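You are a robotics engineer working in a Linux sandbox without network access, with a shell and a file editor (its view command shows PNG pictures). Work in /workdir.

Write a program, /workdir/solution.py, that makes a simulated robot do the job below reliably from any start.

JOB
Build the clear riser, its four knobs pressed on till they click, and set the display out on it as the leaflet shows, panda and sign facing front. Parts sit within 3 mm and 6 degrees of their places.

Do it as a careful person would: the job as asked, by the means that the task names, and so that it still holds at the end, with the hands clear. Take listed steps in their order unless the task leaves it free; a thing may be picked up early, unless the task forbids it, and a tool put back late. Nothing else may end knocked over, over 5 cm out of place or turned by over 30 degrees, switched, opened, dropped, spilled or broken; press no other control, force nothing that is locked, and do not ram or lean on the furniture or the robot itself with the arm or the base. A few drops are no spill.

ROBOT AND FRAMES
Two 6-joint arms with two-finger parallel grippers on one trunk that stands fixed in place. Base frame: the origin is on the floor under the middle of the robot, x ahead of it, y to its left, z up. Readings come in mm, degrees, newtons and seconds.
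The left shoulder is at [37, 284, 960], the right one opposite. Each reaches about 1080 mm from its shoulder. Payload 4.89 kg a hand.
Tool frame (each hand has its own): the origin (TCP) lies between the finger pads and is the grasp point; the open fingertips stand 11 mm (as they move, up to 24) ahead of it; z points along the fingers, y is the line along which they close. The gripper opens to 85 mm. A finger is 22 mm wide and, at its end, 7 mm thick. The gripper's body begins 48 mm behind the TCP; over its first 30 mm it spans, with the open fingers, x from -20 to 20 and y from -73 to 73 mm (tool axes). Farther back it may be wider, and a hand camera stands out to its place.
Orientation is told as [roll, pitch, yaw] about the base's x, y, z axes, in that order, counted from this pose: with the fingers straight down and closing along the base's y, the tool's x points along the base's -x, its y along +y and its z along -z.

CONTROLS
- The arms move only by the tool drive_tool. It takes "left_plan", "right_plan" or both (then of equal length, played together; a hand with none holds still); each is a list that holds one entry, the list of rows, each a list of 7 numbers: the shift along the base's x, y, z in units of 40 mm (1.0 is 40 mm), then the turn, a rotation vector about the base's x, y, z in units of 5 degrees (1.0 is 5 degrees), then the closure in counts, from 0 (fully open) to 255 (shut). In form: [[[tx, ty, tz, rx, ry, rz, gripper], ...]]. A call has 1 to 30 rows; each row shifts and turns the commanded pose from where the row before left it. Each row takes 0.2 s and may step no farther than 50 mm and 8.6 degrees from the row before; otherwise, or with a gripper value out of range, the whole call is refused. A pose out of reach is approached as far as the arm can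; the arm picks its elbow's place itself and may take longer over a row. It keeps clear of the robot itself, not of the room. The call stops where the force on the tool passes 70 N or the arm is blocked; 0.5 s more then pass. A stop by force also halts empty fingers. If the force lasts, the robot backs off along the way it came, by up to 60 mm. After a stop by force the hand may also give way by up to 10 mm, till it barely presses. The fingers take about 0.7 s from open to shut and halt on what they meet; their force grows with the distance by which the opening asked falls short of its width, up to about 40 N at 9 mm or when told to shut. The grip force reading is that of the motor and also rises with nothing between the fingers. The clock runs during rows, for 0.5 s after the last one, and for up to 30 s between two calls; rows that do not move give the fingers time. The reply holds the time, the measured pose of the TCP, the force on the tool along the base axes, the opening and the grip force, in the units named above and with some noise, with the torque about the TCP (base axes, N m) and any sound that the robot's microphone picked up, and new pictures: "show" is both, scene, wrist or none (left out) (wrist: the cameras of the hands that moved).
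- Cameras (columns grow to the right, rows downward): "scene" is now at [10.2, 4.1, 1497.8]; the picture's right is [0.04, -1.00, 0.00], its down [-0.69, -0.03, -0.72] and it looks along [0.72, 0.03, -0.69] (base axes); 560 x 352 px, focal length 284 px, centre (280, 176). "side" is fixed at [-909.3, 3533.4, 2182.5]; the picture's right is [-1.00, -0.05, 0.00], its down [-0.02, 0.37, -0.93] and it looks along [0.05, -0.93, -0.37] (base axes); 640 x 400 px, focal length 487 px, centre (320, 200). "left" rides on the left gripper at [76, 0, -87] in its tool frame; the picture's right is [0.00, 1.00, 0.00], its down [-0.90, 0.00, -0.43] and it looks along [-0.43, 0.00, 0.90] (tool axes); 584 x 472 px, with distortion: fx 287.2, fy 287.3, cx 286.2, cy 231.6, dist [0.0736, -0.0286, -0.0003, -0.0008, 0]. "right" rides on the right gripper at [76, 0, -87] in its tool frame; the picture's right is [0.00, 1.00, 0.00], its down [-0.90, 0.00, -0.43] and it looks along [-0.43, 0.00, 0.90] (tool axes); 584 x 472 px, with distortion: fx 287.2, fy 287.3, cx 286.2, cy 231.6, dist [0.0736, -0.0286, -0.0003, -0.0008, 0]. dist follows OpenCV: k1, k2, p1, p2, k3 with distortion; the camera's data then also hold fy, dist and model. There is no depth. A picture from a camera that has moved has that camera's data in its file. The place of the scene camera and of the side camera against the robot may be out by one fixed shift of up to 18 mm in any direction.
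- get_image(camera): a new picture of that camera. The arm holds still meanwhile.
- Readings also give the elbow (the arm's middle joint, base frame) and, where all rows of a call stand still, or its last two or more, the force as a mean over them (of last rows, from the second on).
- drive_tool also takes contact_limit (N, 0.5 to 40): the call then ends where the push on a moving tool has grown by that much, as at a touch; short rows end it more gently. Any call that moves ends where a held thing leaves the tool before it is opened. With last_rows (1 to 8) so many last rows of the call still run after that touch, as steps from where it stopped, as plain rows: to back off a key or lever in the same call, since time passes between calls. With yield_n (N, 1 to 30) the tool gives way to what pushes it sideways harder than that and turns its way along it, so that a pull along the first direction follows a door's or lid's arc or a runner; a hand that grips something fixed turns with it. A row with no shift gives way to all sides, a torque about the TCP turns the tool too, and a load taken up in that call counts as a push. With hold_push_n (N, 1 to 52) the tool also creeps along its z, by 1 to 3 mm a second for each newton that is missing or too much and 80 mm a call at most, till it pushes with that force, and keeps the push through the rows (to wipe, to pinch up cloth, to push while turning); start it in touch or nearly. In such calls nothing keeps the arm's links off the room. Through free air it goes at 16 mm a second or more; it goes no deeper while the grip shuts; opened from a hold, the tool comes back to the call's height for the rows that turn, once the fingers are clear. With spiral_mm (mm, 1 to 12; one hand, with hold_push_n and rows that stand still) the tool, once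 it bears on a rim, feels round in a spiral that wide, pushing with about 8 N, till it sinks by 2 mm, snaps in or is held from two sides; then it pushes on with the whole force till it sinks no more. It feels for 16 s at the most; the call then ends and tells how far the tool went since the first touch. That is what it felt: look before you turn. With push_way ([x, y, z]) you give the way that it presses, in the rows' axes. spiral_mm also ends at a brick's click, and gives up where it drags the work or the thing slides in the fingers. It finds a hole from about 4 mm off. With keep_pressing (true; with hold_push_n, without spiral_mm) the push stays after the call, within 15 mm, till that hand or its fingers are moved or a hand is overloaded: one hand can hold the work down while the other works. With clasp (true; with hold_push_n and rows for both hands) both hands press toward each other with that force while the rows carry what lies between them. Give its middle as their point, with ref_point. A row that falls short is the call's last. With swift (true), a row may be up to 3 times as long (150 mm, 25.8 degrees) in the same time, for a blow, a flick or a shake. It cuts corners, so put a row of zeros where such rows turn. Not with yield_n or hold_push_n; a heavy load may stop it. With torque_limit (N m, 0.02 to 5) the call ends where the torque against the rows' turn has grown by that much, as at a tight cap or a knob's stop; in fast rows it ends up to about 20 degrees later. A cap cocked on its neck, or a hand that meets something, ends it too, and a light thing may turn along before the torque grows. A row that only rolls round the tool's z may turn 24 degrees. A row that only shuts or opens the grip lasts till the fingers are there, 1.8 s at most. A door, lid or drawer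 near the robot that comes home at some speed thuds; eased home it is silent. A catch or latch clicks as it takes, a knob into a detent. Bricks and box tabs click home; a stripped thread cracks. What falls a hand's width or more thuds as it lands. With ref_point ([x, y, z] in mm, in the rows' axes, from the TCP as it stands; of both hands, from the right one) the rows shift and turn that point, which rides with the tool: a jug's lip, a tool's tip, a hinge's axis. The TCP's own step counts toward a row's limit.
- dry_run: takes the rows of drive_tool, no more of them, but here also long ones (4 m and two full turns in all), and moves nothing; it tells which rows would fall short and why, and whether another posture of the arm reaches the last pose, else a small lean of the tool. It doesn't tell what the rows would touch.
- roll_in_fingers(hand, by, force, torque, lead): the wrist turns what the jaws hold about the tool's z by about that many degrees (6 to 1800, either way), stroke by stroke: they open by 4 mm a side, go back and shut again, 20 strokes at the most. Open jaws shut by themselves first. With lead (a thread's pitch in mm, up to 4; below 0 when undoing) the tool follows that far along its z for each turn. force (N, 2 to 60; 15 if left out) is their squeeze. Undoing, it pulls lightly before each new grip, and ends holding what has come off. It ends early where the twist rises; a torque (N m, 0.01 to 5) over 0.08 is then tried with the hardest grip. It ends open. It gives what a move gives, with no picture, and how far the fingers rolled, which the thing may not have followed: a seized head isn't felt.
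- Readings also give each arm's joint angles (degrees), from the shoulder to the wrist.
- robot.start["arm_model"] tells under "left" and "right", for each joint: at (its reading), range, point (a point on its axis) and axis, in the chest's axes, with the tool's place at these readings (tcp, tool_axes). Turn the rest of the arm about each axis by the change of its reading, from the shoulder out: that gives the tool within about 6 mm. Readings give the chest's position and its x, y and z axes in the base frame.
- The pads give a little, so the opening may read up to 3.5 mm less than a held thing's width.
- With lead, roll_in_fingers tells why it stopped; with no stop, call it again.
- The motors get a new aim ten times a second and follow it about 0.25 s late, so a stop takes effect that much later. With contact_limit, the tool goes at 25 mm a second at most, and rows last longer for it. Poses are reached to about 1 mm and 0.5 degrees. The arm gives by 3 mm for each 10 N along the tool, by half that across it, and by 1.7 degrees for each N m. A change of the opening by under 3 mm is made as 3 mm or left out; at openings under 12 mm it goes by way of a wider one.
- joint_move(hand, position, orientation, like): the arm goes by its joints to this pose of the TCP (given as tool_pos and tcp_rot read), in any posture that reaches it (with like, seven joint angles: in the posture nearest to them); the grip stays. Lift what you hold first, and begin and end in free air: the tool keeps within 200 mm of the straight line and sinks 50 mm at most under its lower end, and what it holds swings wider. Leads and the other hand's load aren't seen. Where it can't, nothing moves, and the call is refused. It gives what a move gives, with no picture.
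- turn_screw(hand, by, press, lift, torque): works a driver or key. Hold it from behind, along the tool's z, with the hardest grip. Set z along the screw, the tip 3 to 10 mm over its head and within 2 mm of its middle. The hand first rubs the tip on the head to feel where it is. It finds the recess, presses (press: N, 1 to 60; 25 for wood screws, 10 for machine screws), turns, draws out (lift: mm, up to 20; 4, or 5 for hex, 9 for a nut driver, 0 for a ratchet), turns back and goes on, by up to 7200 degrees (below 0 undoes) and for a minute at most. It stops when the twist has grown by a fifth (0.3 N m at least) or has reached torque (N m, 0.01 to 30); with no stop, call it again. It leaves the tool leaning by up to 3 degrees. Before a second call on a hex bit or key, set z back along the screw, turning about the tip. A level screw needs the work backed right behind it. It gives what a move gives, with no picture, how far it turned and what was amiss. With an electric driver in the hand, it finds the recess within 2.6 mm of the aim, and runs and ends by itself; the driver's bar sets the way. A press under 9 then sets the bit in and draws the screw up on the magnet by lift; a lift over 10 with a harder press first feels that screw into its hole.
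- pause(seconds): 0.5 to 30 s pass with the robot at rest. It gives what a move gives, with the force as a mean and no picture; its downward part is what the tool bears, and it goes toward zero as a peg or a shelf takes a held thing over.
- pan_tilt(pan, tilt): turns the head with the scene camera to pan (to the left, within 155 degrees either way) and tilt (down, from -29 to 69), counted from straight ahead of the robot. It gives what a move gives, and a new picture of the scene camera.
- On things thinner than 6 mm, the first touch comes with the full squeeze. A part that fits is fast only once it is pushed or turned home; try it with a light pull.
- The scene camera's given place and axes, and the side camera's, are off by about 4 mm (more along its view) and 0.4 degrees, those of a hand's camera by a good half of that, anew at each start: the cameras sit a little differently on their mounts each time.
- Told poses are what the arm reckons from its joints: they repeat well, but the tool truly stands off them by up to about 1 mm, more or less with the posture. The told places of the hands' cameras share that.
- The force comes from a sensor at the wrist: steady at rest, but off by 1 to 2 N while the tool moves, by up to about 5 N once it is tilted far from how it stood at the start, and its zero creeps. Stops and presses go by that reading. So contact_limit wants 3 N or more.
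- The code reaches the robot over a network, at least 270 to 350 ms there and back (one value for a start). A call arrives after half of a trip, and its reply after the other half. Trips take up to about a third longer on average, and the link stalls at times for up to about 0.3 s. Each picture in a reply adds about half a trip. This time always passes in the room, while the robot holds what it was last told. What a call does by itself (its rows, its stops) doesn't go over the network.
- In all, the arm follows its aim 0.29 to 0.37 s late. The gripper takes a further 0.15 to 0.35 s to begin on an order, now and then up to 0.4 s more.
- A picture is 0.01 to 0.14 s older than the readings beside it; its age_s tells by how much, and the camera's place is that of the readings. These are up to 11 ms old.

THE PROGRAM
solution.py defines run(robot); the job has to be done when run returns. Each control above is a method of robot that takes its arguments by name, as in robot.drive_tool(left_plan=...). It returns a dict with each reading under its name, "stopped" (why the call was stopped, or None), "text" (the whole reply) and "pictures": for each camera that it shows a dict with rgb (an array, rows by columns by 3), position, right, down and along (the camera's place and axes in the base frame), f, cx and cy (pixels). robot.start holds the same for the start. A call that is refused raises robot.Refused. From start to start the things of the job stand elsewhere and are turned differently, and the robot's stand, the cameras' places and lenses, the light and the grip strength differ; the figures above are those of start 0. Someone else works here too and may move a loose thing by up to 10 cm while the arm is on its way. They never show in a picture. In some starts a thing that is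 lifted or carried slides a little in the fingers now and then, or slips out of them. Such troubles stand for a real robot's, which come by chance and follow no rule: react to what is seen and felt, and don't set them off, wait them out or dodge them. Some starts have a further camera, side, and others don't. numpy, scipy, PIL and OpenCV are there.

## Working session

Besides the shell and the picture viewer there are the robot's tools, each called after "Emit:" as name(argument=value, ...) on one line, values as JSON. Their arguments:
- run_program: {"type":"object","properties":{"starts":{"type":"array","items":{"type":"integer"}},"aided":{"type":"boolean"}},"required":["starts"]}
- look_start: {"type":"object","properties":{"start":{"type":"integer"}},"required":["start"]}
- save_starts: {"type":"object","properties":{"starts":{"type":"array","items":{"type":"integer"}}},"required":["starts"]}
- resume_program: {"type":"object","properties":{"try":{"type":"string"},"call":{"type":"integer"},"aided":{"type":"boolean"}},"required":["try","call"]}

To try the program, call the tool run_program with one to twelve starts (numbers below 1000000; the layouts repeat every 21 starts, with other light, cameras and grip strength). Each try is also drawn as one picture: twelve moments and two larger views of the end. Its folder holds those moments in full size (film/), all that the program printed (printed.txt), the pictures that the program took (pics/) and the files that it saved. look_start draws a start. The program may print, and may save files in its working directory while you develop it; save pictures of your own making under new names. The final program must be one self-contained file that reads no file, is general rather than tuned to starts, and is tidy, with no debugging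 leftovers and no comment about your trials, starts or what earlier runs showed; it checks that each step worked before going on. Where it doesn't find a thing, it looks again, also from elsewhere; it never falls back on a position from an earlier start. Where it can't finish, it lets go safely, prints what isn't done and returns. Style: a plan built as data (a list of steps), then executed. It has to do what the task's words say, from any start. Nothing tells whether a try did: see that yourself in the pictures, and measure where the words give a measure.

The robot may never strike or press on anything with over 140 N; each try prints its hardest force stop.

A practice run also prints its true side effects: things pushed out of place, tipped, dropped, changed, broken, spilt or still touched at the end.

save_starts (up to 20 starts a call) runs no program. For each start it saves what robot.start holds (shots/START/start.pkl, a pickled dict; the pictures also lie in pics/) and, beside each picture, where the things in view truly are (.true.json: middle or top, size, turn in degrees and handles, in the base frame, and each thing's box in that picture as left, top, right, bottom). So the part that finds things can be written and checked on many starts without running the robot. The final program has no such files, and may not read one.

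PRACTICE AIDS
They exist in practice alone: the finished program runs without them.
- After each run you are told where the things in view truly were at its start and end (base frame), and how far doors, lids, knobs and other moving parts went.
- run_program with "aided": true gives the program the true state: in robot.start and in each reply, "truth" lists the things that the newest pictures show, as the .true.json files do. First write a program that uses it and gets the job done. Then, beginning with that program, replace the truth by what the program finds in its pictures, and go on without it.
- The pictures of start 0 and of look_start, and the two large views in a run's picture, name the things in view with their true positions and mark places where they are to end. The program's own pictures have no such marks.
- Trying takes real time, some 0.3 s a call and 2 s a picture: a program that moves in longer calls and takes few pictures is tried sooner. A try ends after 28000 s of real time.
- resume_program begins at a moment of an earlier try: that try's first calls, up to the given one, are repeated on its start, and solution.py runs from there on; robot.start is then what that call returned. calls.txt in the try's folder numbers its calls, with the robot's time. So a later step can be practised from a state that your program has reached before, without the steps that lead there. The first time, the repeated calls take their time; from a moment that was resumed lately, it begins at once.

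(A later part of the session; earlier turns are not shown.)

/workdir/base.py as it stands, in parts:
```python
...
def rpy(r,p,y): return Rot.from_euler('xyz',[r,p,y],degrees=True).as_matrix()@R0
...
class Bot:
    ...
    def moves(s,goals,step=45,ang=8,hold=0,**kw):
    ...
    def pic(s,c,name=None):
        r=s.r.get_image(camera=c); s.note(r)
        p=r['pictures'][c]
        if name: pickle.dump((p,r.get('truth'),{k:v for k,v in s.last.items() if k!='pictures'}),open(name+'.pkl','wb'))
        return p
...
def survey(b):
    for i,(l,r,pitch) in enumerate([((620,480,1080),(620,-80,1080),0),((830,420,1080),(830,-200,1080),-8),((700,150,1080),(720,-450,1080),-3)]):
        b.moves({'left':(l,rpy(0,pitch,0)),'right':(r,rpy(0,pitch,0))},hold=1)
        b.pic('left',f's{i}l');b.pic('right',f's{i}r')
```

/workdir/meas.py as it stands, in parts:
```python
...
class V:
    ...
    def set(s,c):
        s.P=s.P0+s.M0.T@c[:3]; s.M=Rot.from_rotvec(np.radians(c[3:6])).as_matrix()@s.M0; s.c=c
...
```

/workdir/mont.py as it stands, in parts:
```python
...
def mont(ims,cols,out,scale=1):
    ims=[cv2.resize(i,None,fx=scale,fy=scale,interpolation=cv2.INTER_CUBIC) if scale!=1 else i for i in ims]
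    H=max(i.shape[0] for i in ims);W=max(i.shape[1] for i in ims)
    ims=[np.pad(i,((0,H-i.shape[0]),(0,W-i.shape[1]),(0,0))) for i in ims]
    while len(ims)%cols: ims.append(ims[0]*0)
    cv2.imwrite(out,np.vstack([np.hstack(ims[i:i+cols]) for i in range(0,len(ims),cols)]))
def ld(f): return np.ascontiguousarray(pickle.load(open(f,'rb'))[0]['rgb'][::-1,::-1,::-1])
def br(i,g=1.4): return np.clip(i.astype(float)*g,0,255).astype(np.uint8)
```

```bash
cd /workdir && cat shp.py && cat m1.py && cat m3.py && cat mont.py && cat kin.py && cat e1.py
```

```text
from meas import *
from mont import *
from scipy.spatial import ConvexHull
import glob
np.set_printoptions(precision=1,suppress=True,linewidth=170)
cal=pickle.load(open('cal0.pkl','rb'))
def L(run,names,h): return [V(f'runs/{run}_start0/{n}.pkl',h,cal[h]) for n in names.split()]
def lathe(prof,c=(0,0)): return np.vstack([circ(*c,r,z,32) for r,z in prof])
def box(a,b,r,z0,z1,c=(0,0)): return np.vstack([rrect(*c,a,b,r,z,0,3) for z in(z0,z1)])
SPH=np.vstack([circ(0,0,np.cos(t),np.sin(t),24) for t in np.radians(np.arange(-82.5,90,15))])
def ell(c,r,rot=(0,0,0)): return (SPH*r)@Rot.from_euler('xyz',rot,degrees=True).as_matrix().T+c
def contour(v,parts,use):
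    out=[];eq=[ConvexHull(p,qhull_options='QJ').equations for p in parts]
    for k in use:
        p=parts[k];uv=v.proj(p); h=cv2.convexHull(uv.astype(np.float32),returnPoints=False)[:,0]; h=np.r_[h,h[0]]
        s=np.r_[0,np.cumsum(np.linalg.norm(np.diff(uv[h],axis=0),axis=1))]; t=np.arange(0,s[-1],2.)
        i=np.searchsorted(s,t,'right')-1; w=((t-s[i])/(s[i+1]-s[i]))[:,None]
        X=p[h[i]]*(1-w)+p[h[i+1]]*w; vis=np.ones(len(X),bool)
        for j,e in enumerate(eq):
            if j==k: continue
            a=e[:,:3]@v.P+e[:,3]-.7; d=(X-v.P)@e[:,:3].T; tt=-a/d
            vis&=np.where(d<0,tt,0).max(1)>np.minimum(np.where(d>0,tt,9).min(1),1)
        out.append((k,h[i],h[i+1],w,vis))
    return out
def sfit(vs,model,x,use=None,ws=(4,3,2,2,1.5,1.5),thr=10,sig=3):
    x=np.array(x,float);x0=x.copy()
    for w in ws:
        P=model(x); C=[contour(v,P,use or range(len(P))) for v in vs]
        pts=lambda P,c:[P[k][a]*(1-t)+P[k][b]*t for k,a,b,t,_ in c]
        obs=[search(v,pts(P,c),w,False,thr) for v,c in zip(vs,C)]
        obs=[(q,n,ok&np.concatenate([e[4] for e in c])) for (q,n,ok),c in zip(obs,C)]
        def res(x):
            P=model(x); return np.concatenate([((v.proj(np.vstack(pts(P,c)))-q)*n).sum(1)[ok] for v,c,(q,n,ok) in zip(vs,C,obs)]+[(x-x0)/sig*.3])
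        r=least_squares(res,x,loss='cauchy',f_scale=w/5,max_nfev=12); x=r.x
    P=model(x);ims=[]
    for v,c in zip(vs,C):
        uv=v.proj(np.vstack(pts(P,c)))[np.concatenate([e[4] for e in c])]; m=(uv.max(0)+uv.min(0))/2; k=min(4,190/(np.ptp(uv,axis=0).max()+8))
        im=br(cv2.warpAffine(v.p['rgb'][...,::-1],np.array([[-k,0,100+k*m[0]],[0,-k,100+k*m[1]]]),(200,200),flags=cv2.INTER_CUBIC))
        for p in (100-k*(uv-m)).round().astype(int):
            if 0<=p.min() and p.max()<200: im[p[1],p[0]]=(255,255,0)
        ims.append(im)
    return x,np.median(abs(r.fun)),ims
from meas import *
np.set_printoptions(precision=2,suppress=True,linewidth=150)
vs=[V(f'runs/004_start0/cal_{h}{i}.pkl',h) for h in('left','right') for i in range(11)]
def curves(x,v):
    g=x[18:]
    cs=[rrect(-112,-2.5,g[0],g[1],4,0),rrect(g[2],-2.5,g[0],g[1],4,0),circ(g[3],g[4],g[5],0),rrect(g[6],g[7],g[8],g[9],4,0)]
    return [place(c,*x[:4]) for c in cs]
def pre(x):
    for v in vs: v.set(x[4:11] if v.hand=='left' else x[11:18])
for free in (0,1):
    x0=np.r_[688,64,97,745,np.zeros(14),30.5,24.5,-42,29,-2.5,27.5,104.5,-4,29.5,51.5]
    x,r=fit(vs,curves,x0,True,pre=pre,prior=lambda x:x[[10,17]]*(0 if free else 100))
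    print(x[:4],x[4:11],x[11:18],x[18:],sep='\n')
    print([(len(a),round(float(np.median(abs(a))),2)) for a in r])
    if not free: pickle.dump({'left':x[4:10],'right':x[11:17]},open('cal0.pkl','wb'))
    pre(x)
    for v in vs:
        y,_=fit([v],lambda y,v:curves(np.r_[y,x[4:]],v),x[:4].copy(),True,ws=(3,2)); print(y-x[:4],end=' ')
    print()
from shp import *
A=[]
def go(name,vs,m,x,**k):
    x,e,ims=sfit(vs,lambda x:[place(p,x[0],x[1],x[2],740) for p in m(x[3:])],x,**k); print(name,x,round(e,2)); A.extend(ims[:9 if name=='panda' else 3]); return x
go('truf',L('006','truf0 truf1 truf2','right'),lambda g:[lathe([(g[0],0),(g[1],4),(g[2],9),(g[3],13),(g[4],16),(g[5],18),(2,g[6])])],[660,-376,0,10,11,11,10,8,5,19.5])
go('knob',L('006','knob0 knob1','left')+L('003','p0 p1 p2','left'),lambda g:[lathe([(g[0],0),(g[0],g[1]),(g[2],g[3]),(1,g[4])])],[862,350,0,9,15,6,18,19],ws=(12,8,5,3,2,2,1.5))
go('tin',L('003','p9 p8 p6','left')+L('006','posth0 posth1','right'),lambda g:[lathe([(g[0],0),(g[0],g[2])]),lathe([(g[1],g[2]),(g[1],g[3])])],[705,303,0,18,18.5,50,62])
go('tub',L('006','tub0 tub1 tub2 tub3','right')+L('003','q1 q4 q5','right'),lambda g:[box(g[0],g[1],g[2],0,g[3]),np.vstack([box(g[4],g[5],g[6],g[3],g[7]-1.5),box(g[4]-1.5,g[5]-1.5,g[6],g[3],g[7])])],[789,-239,-104,27.5,21.5,4,76,29,23,4,88])
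go('dish',L('006','dish0 dish1 dish2 dish3','right'),lambda g:[np.vstack([box(g[0],g[1],g[2],17.5,19.5),box(g[3],g[4],g[2],0,0)])],[653,-201,82,28,51,9,26,49])
def sign(g):
    return [box(40,2,.3,0,g[7])@Rot.from_euler('x',g[6],degrees=True).as_matrix().T+[0,g[8],g[2]],box(g[0],g[1],.3,0,g[2]),box(g[3],g[4],.3,g[2],g[5])]
go('sign',L('006','sign0 sign1 sign2 sign3 sign4','right')+L('003','q2 q4 q5','right'),sign,[791,-346,-116,46,20,6,45,7,18,0,60,0])
def rack(g):
    o=[box(g[0],g[1],.3,0,g[2])]
    for k in range(4):
        c=(48*k-72,0); o+=[lathe([(g[3],g[2]),(g[3],g[4])],c),lathe([(g[5],g[4]),(g[5],g[6]-2),(2,g[6])],c)]
    return o
go('rack',L('006','rack0 rack1 rack2','left')+L('003','p0 p1 p2','left'),rack,[957,382,-89,96,22,18,7.5,102,3.5,118],thr=7)
def panda(g):
    o=[lathe([(g[0],0),(g[0],g[1])]),ell((0,g[2],g[3]),g[4:7]),ell((0,g[7],g[8]),g[9:12])]
    for s in(1,-1):
        S=np.array([s,1,1])
        o+=[ell(g[12:15],g[15:18])*S,ell(g[18:21],(4.5,3,5))*S,ell(g[21:24],g[24:27],(g[27]*5,0,g[28]*5))*S,ell(g[29:32],g[32:35])*S]
    return o
go('panda',L('006','pandal0 pandal1 pandal4 pandal5 pandal6 panda0 panda1 panda3 panda5 panda2 panda4 panda6 pandal2 pandal3','right'),panda,[854,-469,110,26,6,2,26,20,18,21,0,58,19,17,16,13,1,74,6,3,6,7,-14,60,16,-9,32,6,12,6,6,-4,12,-16,12,7,11,6],ws=(5,4,3,3,2,2,1.5,1.5))
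mont(A,9,'v/a.png')
import cv2,numpy as np,pickle,sys
def mont(ims,cols,out,scale=1):
    ims=[cv2.resize(i,None,fx=scale,fy=scale,interpolation=cv2.INTER_CUBIC) if scale!=1 else i for i in ims]
    H=max(i.shape[0] for i in ims);W=max(i.shape[1] for i in ims)
    ims=[np.pad(i,((0,H-i.shape[0]),(0,W-i.shape[1]),(0,0))) for i in ims]
    while len(ims)%cols: ims.append(ims[0]*0)
    cv2.imwrite(out,np.vstack([np.hstack(ims[i:i+cols]) for i in range(0,len(ims),cols)]))
def ld(f): return np.ascontiguousarray(pickle.load(open(f,'rb'))[0]['rgb'][::-1,::-1,::-1])
def br(i,g=1.4): return np.clip(i.astype(float)*g,0,255).astype(np.uint8)
import numpy as np,pickle
from scipy.spatial.transform import Rotation as Rot
def fk(m,q):
    R=np.eye(3);t=np.zeros(3)
    for a,p,ax,v in zip(m['at'],m['point'],m['axis'],q):
        r=Rot.from_rotvec(np.array(ax)*np.radians(v-a)).as_matrix();p=np.array(p)
        t=t+R@(p-r@p);R=R@r
    return R@np.array(m['tcp'])+t+[0,0,960],R@np.array(m['tool_axes']).T
import json
def shapes(b):
    b.move('left',[500,450,1050],rpy(0,0,0))
    h='right';n=0
    def orbit(h,name,T,angs,d):
        for i,a in enumerate(angs):
            b.move(h,b.cmd[h][0]*[1,1,0]+[0,0,max(b.cmd[h][0][2],900)])
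            view(b,h,T,d,a,f'{name}{i}')
    orbit(h,'panda',(854,-469,790),[(0,0,y) for y in(-150,-100,-50,0,50,100,150)],215)
    orbit(h,'pandal',(854,-469,800),[(0,-25,y) for y in(150,110,60,0,-60,-120,-150)],215)
    orbit(h,'sign',(791,-346,775),[(0,-30,-26),(0,-25,64),(0,0,64),(0,-25,-116),(0,0,-26)],230)
    orbit(h,'truf',(660,-376,750),[(0,-35,-90),(0,-35,0),(0,0,0)],200)
    orbit(h,'dish',(653,-201,750),[(0,-35,0),(0,-30,90),(0,0,90),(0,10,0)],230)
    orbit(h,'tub',(789,-239,790),[(0,-30,-14),(0,0,-14),(0,-20,76),(0,0,40)],240)
    b.move(h,[600,-200,1000],rpy(0,0,0))
    b.move('left',[900,400,950],rpy(0,0,0))
    h='left'
    orbit(h,'rack',(957,382,790),[(0,-30,0),(0,0,0),(0,-20,-60)],240)
    R=rpy(0,-15,0)
    b.move(h,[956,454,920],R,grip=150); b.move(h,[954,454,838],R,hold=1); b.pic(h,'postg0')
    b.move(h,grip=255); brief(b,h,'post'); b.pic(h,'postg1')
    b.move(h,[954,454,850],R,step=4,hold=2); brief(b,h,'pull'); b.move(h,[954,454,960],R)
    b.move(h,[700,120,1000],R,hold=2); brief(b,h,'held'); b.pic(h,'postg2')
    for i,(z,a) in enumerate([(950,(0,-60,90)),(990,(0,-60,90))]):
        view(b,'right',(702,120,z),215,a,f'posth{i}')
    b.move('right',[600,-300,1000],rpy(0,0,0))
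    P=lambda u,v,z: np.array([902,39.8,0])+rz(-90.9)@[u,v,z]
    c=P(-163,-2.5,0)+[-2,0,0]
    b.move(h,c+[0,0,900],R); b.move(h,c+[0,0,860],R,hold=2); b.pic(h,'posti0'); brief(b,h,'above')
    b.move(h,c+[0,0,830],R,step=3,contact_limit=6); brief(b,h,'in'); b.pic(h,'posti1')
    r=b.r.drive_tool(left_plan=[[[0]*6+[255]]*5],hold_push_n=15,spiral_mm=3,push_way=[0,0,-1]); b.last=r; brief(b,h,'spiral'); print(r['text'][:300],r['stopped'])
    b.cmd[h]=b.pose(h); b.move(h,grip=150); b.move(h,b.cmd[h][0]+[0,0,70]); b.pic(h,'posti2'); print(b.find('post'))
    orbit(h,'knob',(862,350,748),[(0,-30,-70),(0,0,-70)],230)
def slips(b):
    b.moves({'left':([560,450,1000],rpy(0,0,0)),'right':([560,-450,1000],rpy(0,0,0))})
    log=open('log.txt','w')
    def L(*a): print(*a,file=log,flush=True)
    b.pic('scene'); L('T0',[(t['name'].split()[-1],t['centre'],t['yaw']) for t in b.truth])
    for k in range(16):
        name,h,z,w=[('tin','left',790,37),('tub','right',818,46),('tin','left',790,37),('truffle','right',766,22)][k%4]
        s=1 if h=='left' else -1
        b.pic('scene')
        c=[t for t in b.find(name) if np.hypot(t['centre'][0]-60,t['centre'][1]-420*s)<890 and t['tilt']<5]
        if not c: continue
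        t=c[(k//4)%len(c)]; p=np.array(t['centre'])
        oth=[np.array(o['centre'][:2]) for o in b.truth if o is not t]
        ys=[(t['yaw']+90)%180-90] if name=='tub' else range(-90,90,15)
        y=max(ys,key=lambda y:min(np.linalg.norm(p[:2]+e*45*rz(y)[:2,1]-o) for o in oth for e in(-1,1)))
        R=rpy(0,0,y); g=int((85.3-w-16)/.335)
        b.move(h,[p[0],p[1],930],R,grip=g); b.move(h,[p[0],p[1],z+50],R); b.pic(h,f'k{k}a')
        near=lambda q:min(b.find(name),key=lambda o:np.linalg.norm(np.array(o['centre'])-q),default=None)
        o=near(p); L(k,name,'plan',t['centre'],'now',o and o['centre'])
        if o is None or np.linalg.norm(np.array(o['centre'])-p)>4:
            b.move(h,[p[0],p[1],960]); b.move(h,[560,450*s,1000],rpy(0,0,0)); continue
        b.move(h,[p[0],p[1],z],R,contact_limit=8)
        if b.last['stopped']: L('  bump',b.last[h+'_tool_pos'])
        b.move(h,grip=255 if name!='truffle' or k>12 else int((85.3-w+2)/.335))
        def rel(tag):
            b.pic(h,f'k{k}{tag}'); q,_=b.pose(h); o=near(q); r=b.last
            L('  ',tag,r['t'],o and ((np.array(o['centre'])-q).round(0).tolist(),o['yaw'],o['tilt']),'w',r[h+'_grip_width'],r[h+'_grasp_force'],r['stopped'],r.get('sound',''))
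        rel('b')
        b.move(h,[p[0],p[1],z+125],R); 
        if b.last['stopped']: L(b.last['text'][:200])
        rel('c')
        b.move(h,[680,100*s,z+125],R)
        if b.last['stopped']: L(b.last['text'][:200])
        b.move(h,[p[0],p[1],z+125],R)
        if b.last['stopped']: L(b.last['text'][:200])
        rel('d')
        b.move(h,[p[0],p[1],z+15],R); b.move(h,[p[0],p[1],z-5],R,contact_limit=4,step=3); L('   down',b.last[h+'_tool_pos'][2]-z)
        b.move(h,grip=g); b.move(h,[p[0],p[1],950],R); b.move(h,[560,450*s,1000],rpy(0,0,0))
    b.pic('scene'); L('T1',[(t['name'].split()[-1],t['centre'],t['yaw']) for t in b.truth])
def run(robot):
    b=Bot(robot)
    if b.find('plinth')[0]['centre'][:2]==[903,40]: shapes(b)
    else: slips(b)
```

View /workdir/start0/pics/000_scene.png

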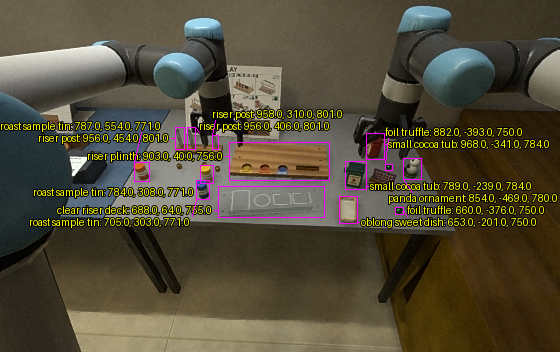

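```bash
cd /workdir && ls runs runs/003_start0 runs/005_start0 shots/0 shots/0/pics && python -c "
from mont import *
ims=[br(ld(f'runs/005_start0/s{i}{h}.pkl'),1.2) for i in range(3) for h in 'lr']
mont(ims,2,'v/a.png',1)
mont([br(ld(f'runs/003_start0/leaf{i}.pkl'),1.2) for i in (6,7,2,3)],2,'v/b.png',1.3)
"; cat shots/0/pics/*scene.true.json | head -c 3500
```

```text
runs:
002_start0
003_start0
004_start0
005_start0
005_start13
005_start16
005_start18
005_start2
005_start9
006_start0
006_start1
006_start11
006_start12
006_start13
006_start4
006_start6
006_start8

runs/003_start0:
calls.txt
film
film.png
leaf0.pkl
leaf1.pkl
leaf2.pkl
leaf3.pkl
leaf4.pkl
leaf5.pkl
leaf6.pkl
leaf7.pkl
p0.pkl
p1.pkl
p2.pkl
p3.pkl
p4.pkl
p5.pkl
p6.pkl
p7.pkl
p8.pkl
p9.pkl
pics
printed.txt
q0.pkl
q1.pkl
q2.pkl
q3.pkl
q4.pkl
q5.pkl
solution.py

runs/005_start0:
calls.txt
film
film.png
pics
printed.txt
s0l.pkl
s0r.pkl
s1l.pkl
s1r.pkl
s2l.pkl
s2r.pkl
solution.py
t0.pkl

shots/0:
pics
start.pkl

shots/0/pics:
000_left.json
000_left.png
000_left.true.json
000_right.json
000_right.png
000_right.true.json
000_scene.json
000_scene.png
000_scene.true.json
000_side.json
000_side.png
000_side.true.json
{"time_s": 0.0, "things": [{"name": "riser plinth", "centre": [903.0, 40.0, 756.0], "size": [380.0, 190.0, 32.0], "yaw": -91.0, "tilt": 0, "foot_top_z": [740.0, 772.0], "box": [229, 142, 329, 180]}, {"name": "riser post", "centre": [956.0, 454.0, 801.0], "size": [15.0, 15.0, 113.0], "yaw": -89.0, "tilt": 0, "foot_top_z": [745.0, 858.0], "box": [175, 127, 184, 149]}, {"name": "riser post", "centre": [956.0, 406.0, 801.0], "size": [15.0, 15.0, 113.0], "yaw": -89.0, "tilt": 0, "foot_top_z": [745.0, 858.0], "box": [187, 127, 195, 149]}, {"name": "riser post", "centre": [957.0, 358.0, 801.0], "size": [15.0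, 15.0, 113.0], "yaw": -89.0, "tilt": 0, "foot_top_z": [745.0, 858.0]}, {"name": "riser post", "centre": [958.0, 310.0, 801.0], "size": [15.0, 15.0, 113.0], "yaw": -89.0, "tilt": 0, "foot_top_z": [745.0, 858.0], "box": [212, 135, 218, 149]}, {"name": "clear riser deck", "centre": [688.0, 64.0, 755.0], "size": [360.0, 115.0, 30.0], "yaw": 97.0, "tilt": 0, "foot_top_z": [740.0, 770.0], "box": [218, 186, 324, 217]}, {"name": "small cocoa tub", "centre": [789.0, -239.0, 784.0], "size": [58.0, 46.0, 88.0], "yaw": -104.0, "tilt": 0, "foot_top_z": [740.0, 828.0], "box": [345, 161, 366, 189]}, {"name": "small cocoa tub", "centre": [968.0, -341.0, 784.0], "size": [58.0, 46.0, 88.0], "yaw": 11.0, "tilt": 0, "foot_top_z": [740.0, 828.0], "box": [366, 133, 384, 159]}, {"name": "panda ornament", "centre": [854.0, -469.0, 780.0], "size": [52.0, 52.0, 80.0], "yaw": 110.0, "tilt": 0, "foot_top_z": [740.0, 820.0], "box": [403, 158, 421, 179]}, {"name": "oblong sweet dish", "centre": [653.0, -201.0, 750.0], "size": [56.0, 102.0, 20.0], "yaw": 82.0, "tilt": 0, "foot_top_z": [740.0, 760.0], "box": [339, 196, 357, 223]}, {"name": "foil truffle", "centre": [660.0, -376.0, 750.0], "size": [22.0, 22.0, 20.0], "yaw": 139.0, "tilt": 0, "foot_top_z": [740.0, 759.0], "box": [395, 207, 403, 214]}, {"name": "foil truffle", "centre": [856.0, -224.0, 750.0], "size": [22.0, 22.0, 20.0], "yaw": 96.0, "tilt": 0, "foot_top_z": [740.0, 759.0]}, {"name": "foil truffle", "centre": [882.0, -393.0, 750.0], "size": [22.0, 22.0, 20.0], "yaw": -79.0, "tilt": 0, "foot_top_z": [740.0, 759.0], "box": [385, 164, 392, 170]}, {"name": "roast sample tin", "centre": [784.0, 308.0, 771.0], "size": [37.0, 37.0, 62.0], "yaw": -175.0, "tilt": 0, "foot_top_z": [740.0, 802.0], "box": [200, 165, 213, 183]}, {"name": "roast sample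 tin", "centre": [787.0, 554.0, 771.0], "size": [37.0, 37.0, 62.0], "yaw": 82.0, "tilt": 0, "foot_top_z": [740.0, 802.0], "box": [134, 162, 149, 181]}, {"name": "roast sample tin", "centre": [705.0, 303.0, 771.0], "size": [37.0, 37.0, 62.0], "yaw": 136.0, "tilt": 0, "foot_top_z": [740.0, 802.0], "box": [196, 180, 209, 199]}]}
```

View /workdir/v/a.png

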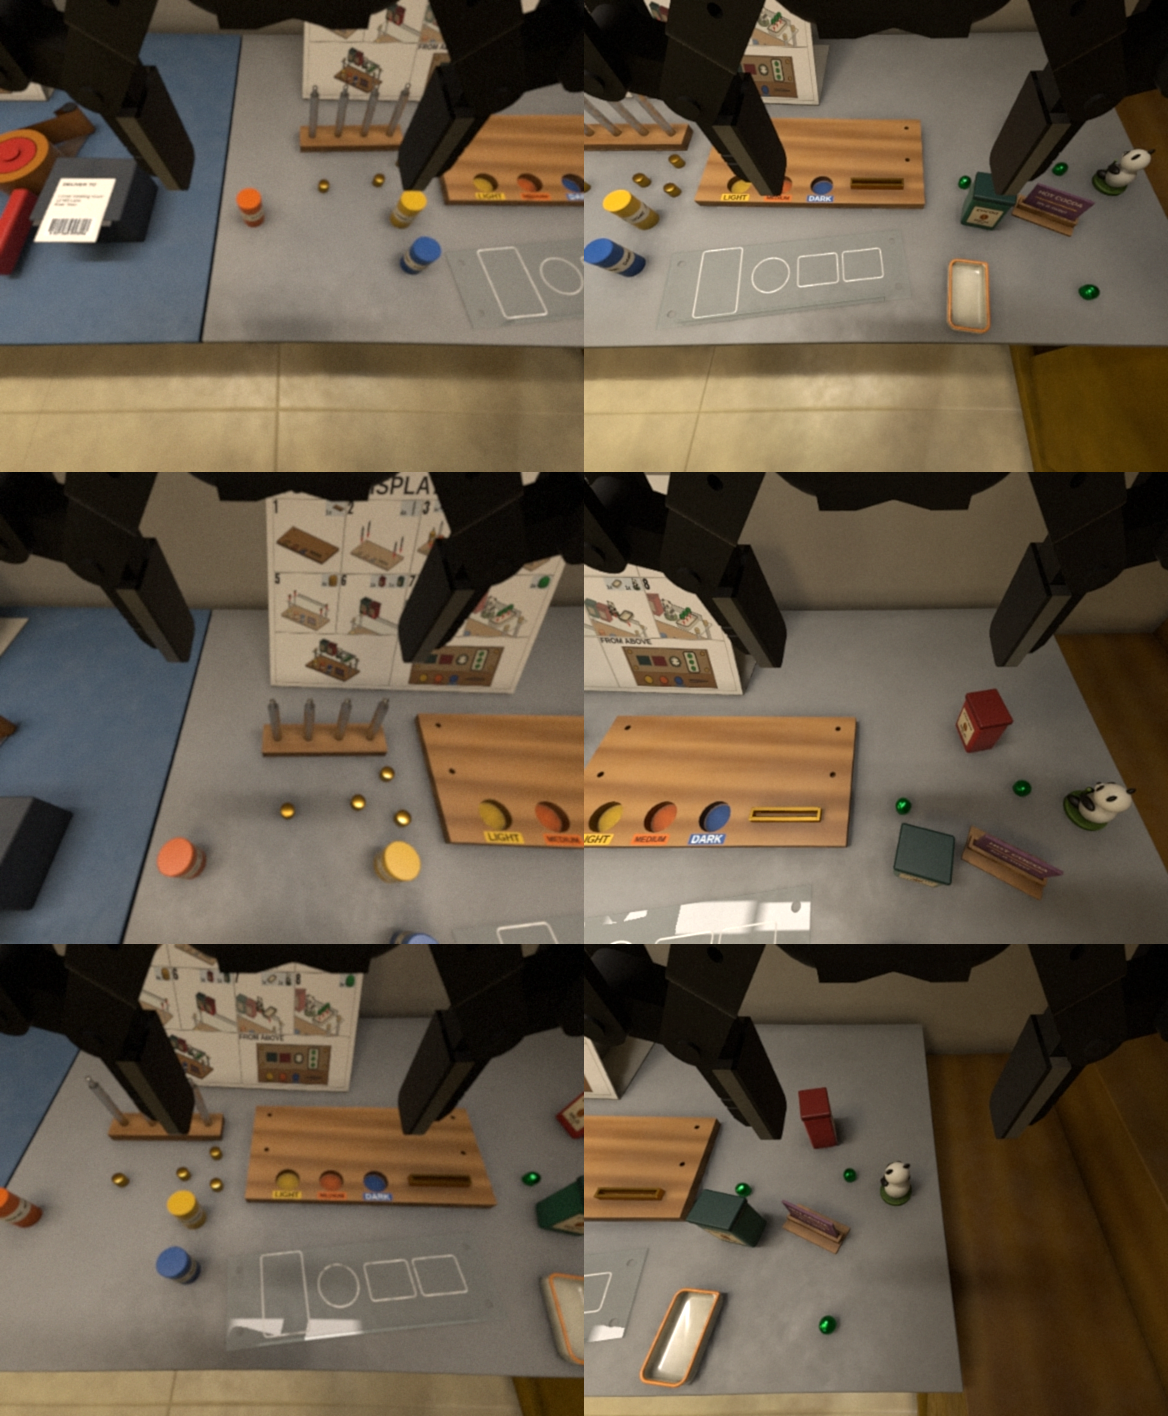

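View /workdir/v/b.png

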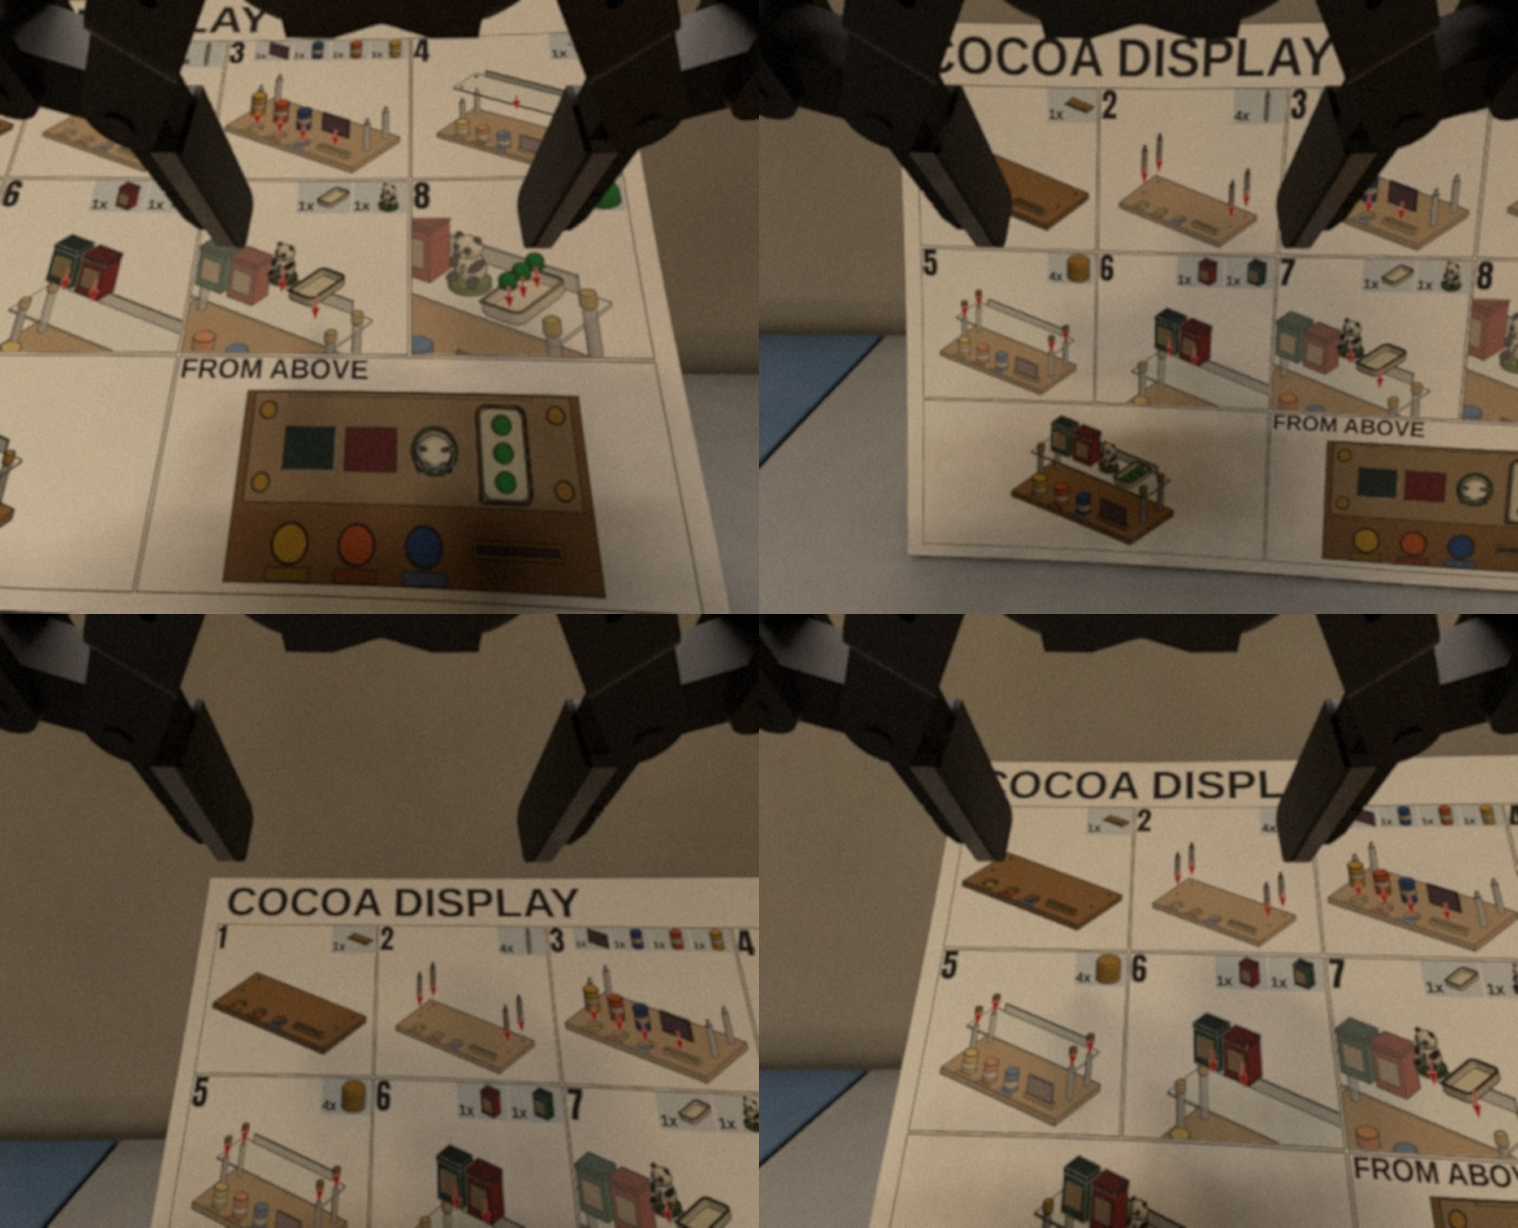

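```bash
cd /workdir && cat > r1.py <<'E'
from meas import *
v=V('runs/003_start0/leaf6.pkl','left')
p=v.p
K=np.array([[p['f'],0,p['cx']-.5],[0,p['fy'],p['cy']-.5],[0,0,1]])
und=cv2.undistort(p['rgb'],K,np.array(p['dist']))
c=np.array([[248,390],[580,395],[606,598],[222,581]])/1.3
c=np.array([583,471])-(c+.5/1.3-.5)
c=cv2.undistortPoints(c[:,None].astype(np.float64),K,np.array(p['dist']),P=K)[:,0]
H=cv2.getPerspectiveTransform(c.astype(np.float32),np.float32([[0,0],[380,0],[380,190],[0,190]])*3+30)
im=cv2.warpPerspective(und,H,(1200,630),flags=cv2.INTER_CUBIC)
im=np.clip(im*2.,0,255).astype(np.uint8)
g=(im[...,1].astype(int)-np.maximum(im[...,0],im[...,2])>25).astype(np.uint8)
n,l,st,ce=cv2.connectedComponentsWithStats(g)
for s,c in zip(st[1:],ce[1:]):
    if s[4]>500: print((c[0]-30)/3-190,95-(c[1]-30)/3,s[2:4]/3)
for x,y in[(-163,73.5),(163,73.5),(163,-2.5),(-163,-2.5),(-112.8,32.1),(-43.3,32.1),(28.1,32.1),(103.5,32.1),(-125,-60),(-55,-60),(15,-60),(110,-60)]:
    cv2.drawMarker(im,(int((x+190)*3+30),int((95-y)*3+30)),(0,255,255),cv2.MARKER_CROSS,14,1)
cv2.imwrite('v/a.png',im[...,::-1])
E
python r1.py; cat lg.py; cat ortho.py; python - <<'E'
import json,glob
for s in (0,13):
    n=set()
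    for f in glob.glob(f'/workdir/shots/{s}/pics/*.true.json'):
        for t in json.load(open(f))['things']: n.add(t['name'])
    print(n)
E
cat runs/005_start13/printed.txt | head -20; ls runs/005_start13
```

```text
102.27310924369749 60.42829131652661 [18.33333333 18.66666667]
102.53488045007032 31.591420534458507 [18.33333333 18.66666667]
102.76616915422886 2.7053620784964068 [18.66666667 18.66666667]
import re,sys,ast
for s in sys.argv[1:]:
    print('==',s); b=None
    for l in open(f'runs/006_start{s}/log.txt'):
        l=l.rstrip()
        m=re.match(r'(\d+) (\w+) plan (\[.*\]) now (.*)',l)
        if m:
            head=m.group(1)+' '+m.group(2)
            if m.group(3)!=m.group(4): print(l)
            continue
        m=re.match(r'\s+([bcd]) (\S+) (\(.*\)|None) w (\S+) (\S+)(.*)',l)
        if m:
            v=ast.literal_eval(m.group(3))
            if m.group(1)=='b':
                b=(v,m.group(4),m.group(5))
                if s==sys.argv[1] and int(head.split()[0]) in(0,1,3,15): print(head,l)
            elif v is None or b[0] is None or max(abs(p-q) for p,q in zip(v[0],b[0][0]))>1 or v[2]>1 or abs(float(m.group(4))-float(b[1]))>.6: print(head,b,'->',l)
        elif l.startswith('T'): pass
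        elif 'down' in l:
            if abs(float(l.split()[1]))>1.5: print(head,l)
        else: print(head,l[:150])
import pickle,numpy as np,cv2
def proj(p,X):
    d=X-p['position']; x=d@p['right'];y=d@p['down'];z=d@p['along']
    x=x/z;y=y/z
    if 'dist' in p:
        k1,k2,p1,p2,k3=p['dist']; r=x*x+y*y; g=1+r*(k1+r*(k2+r*k3))
        x,y=x*g+2*p1*x*y+p2*(r+2*x*x),y*g+p1*(r+2*y*y)+2*p2*x*y
    return np.stack([x*p['f']+p['cx'],y*p.get('fy',p['f'])+p['cy']],-1)
def ortho(p,z,x0,x1,y0,y1,res):
    xs=np.arange(x1,x0,-res);ys=np.arange(y1,y0,-res)
    X=np.stack(list(np.meshgrid(xs,ys,indexing='ij'))+[np.full((len(xs),len(ys)),z)],-1)
    uv=proj(p,X).astype(np.float32)
    return cv2.remap(p['rgb'],uv[...,0],uv[...,1],cv2.INTER_CUBIC)
{'riser post', 'roast sample tin', 'clear riser deck', 'oblong sweet dish', 'foil truffle', 'small cocoa tub', 'riser plinth', 'panda ornament'}
{'riser post', 'roast sample tin', 'clear riser deck', 'oblong sweet dish', 'foil truffle', 'small cocoa tub', 'riser plinth', 'panda ornament'}
calls.txt
film
film.png
pics
printed.txt
s0l.pkl
s0r.pkl
s1l.pkl
s1r.pkl
s2l.pkl
s2r.pkl
solution.py
```

View /workdir/v/a.png

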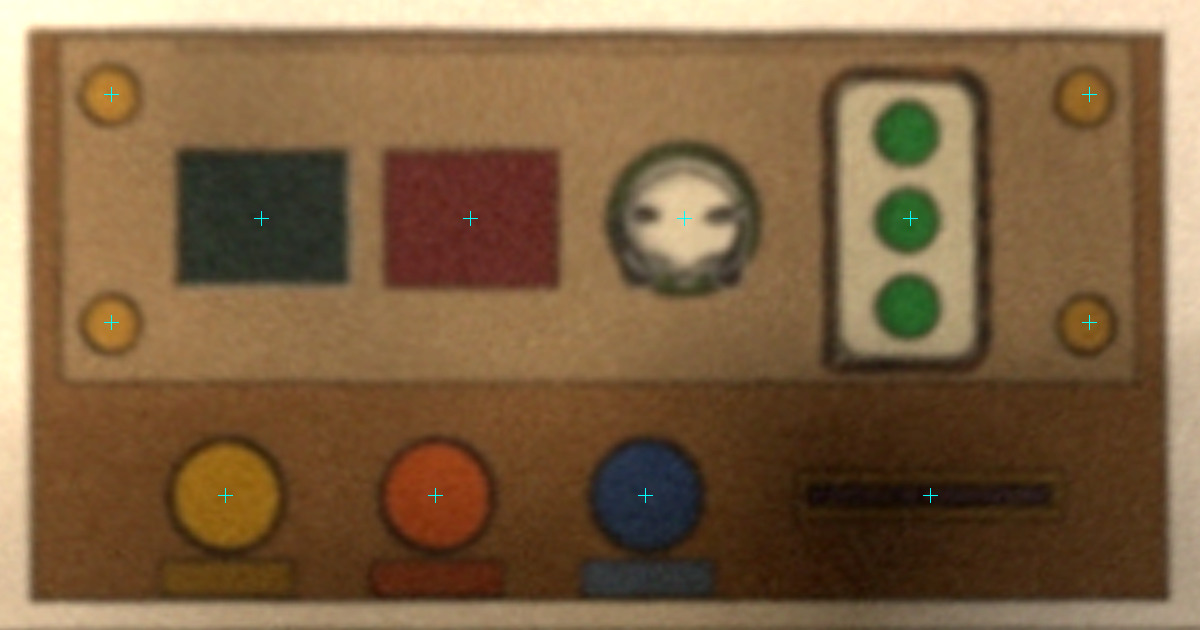

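```bash
cd /workdir
cat > e2.py <<'E'
def run(robot):
    b=Bot(robot)
    pickle.dump(robot.start.get('truth'),open('t0.pkl','wb'))
    survey(b)
    b.moves({'left':((880,560,1000),rpy(0,-15,-60)),'right':((880,-480,1000),rpy(0,-15,60))},hold=1)
    b.pic('left','s3l');b.pic('right','s3r')
E
cat base.py e2.py > solution.py
```

```text
(no output)
```

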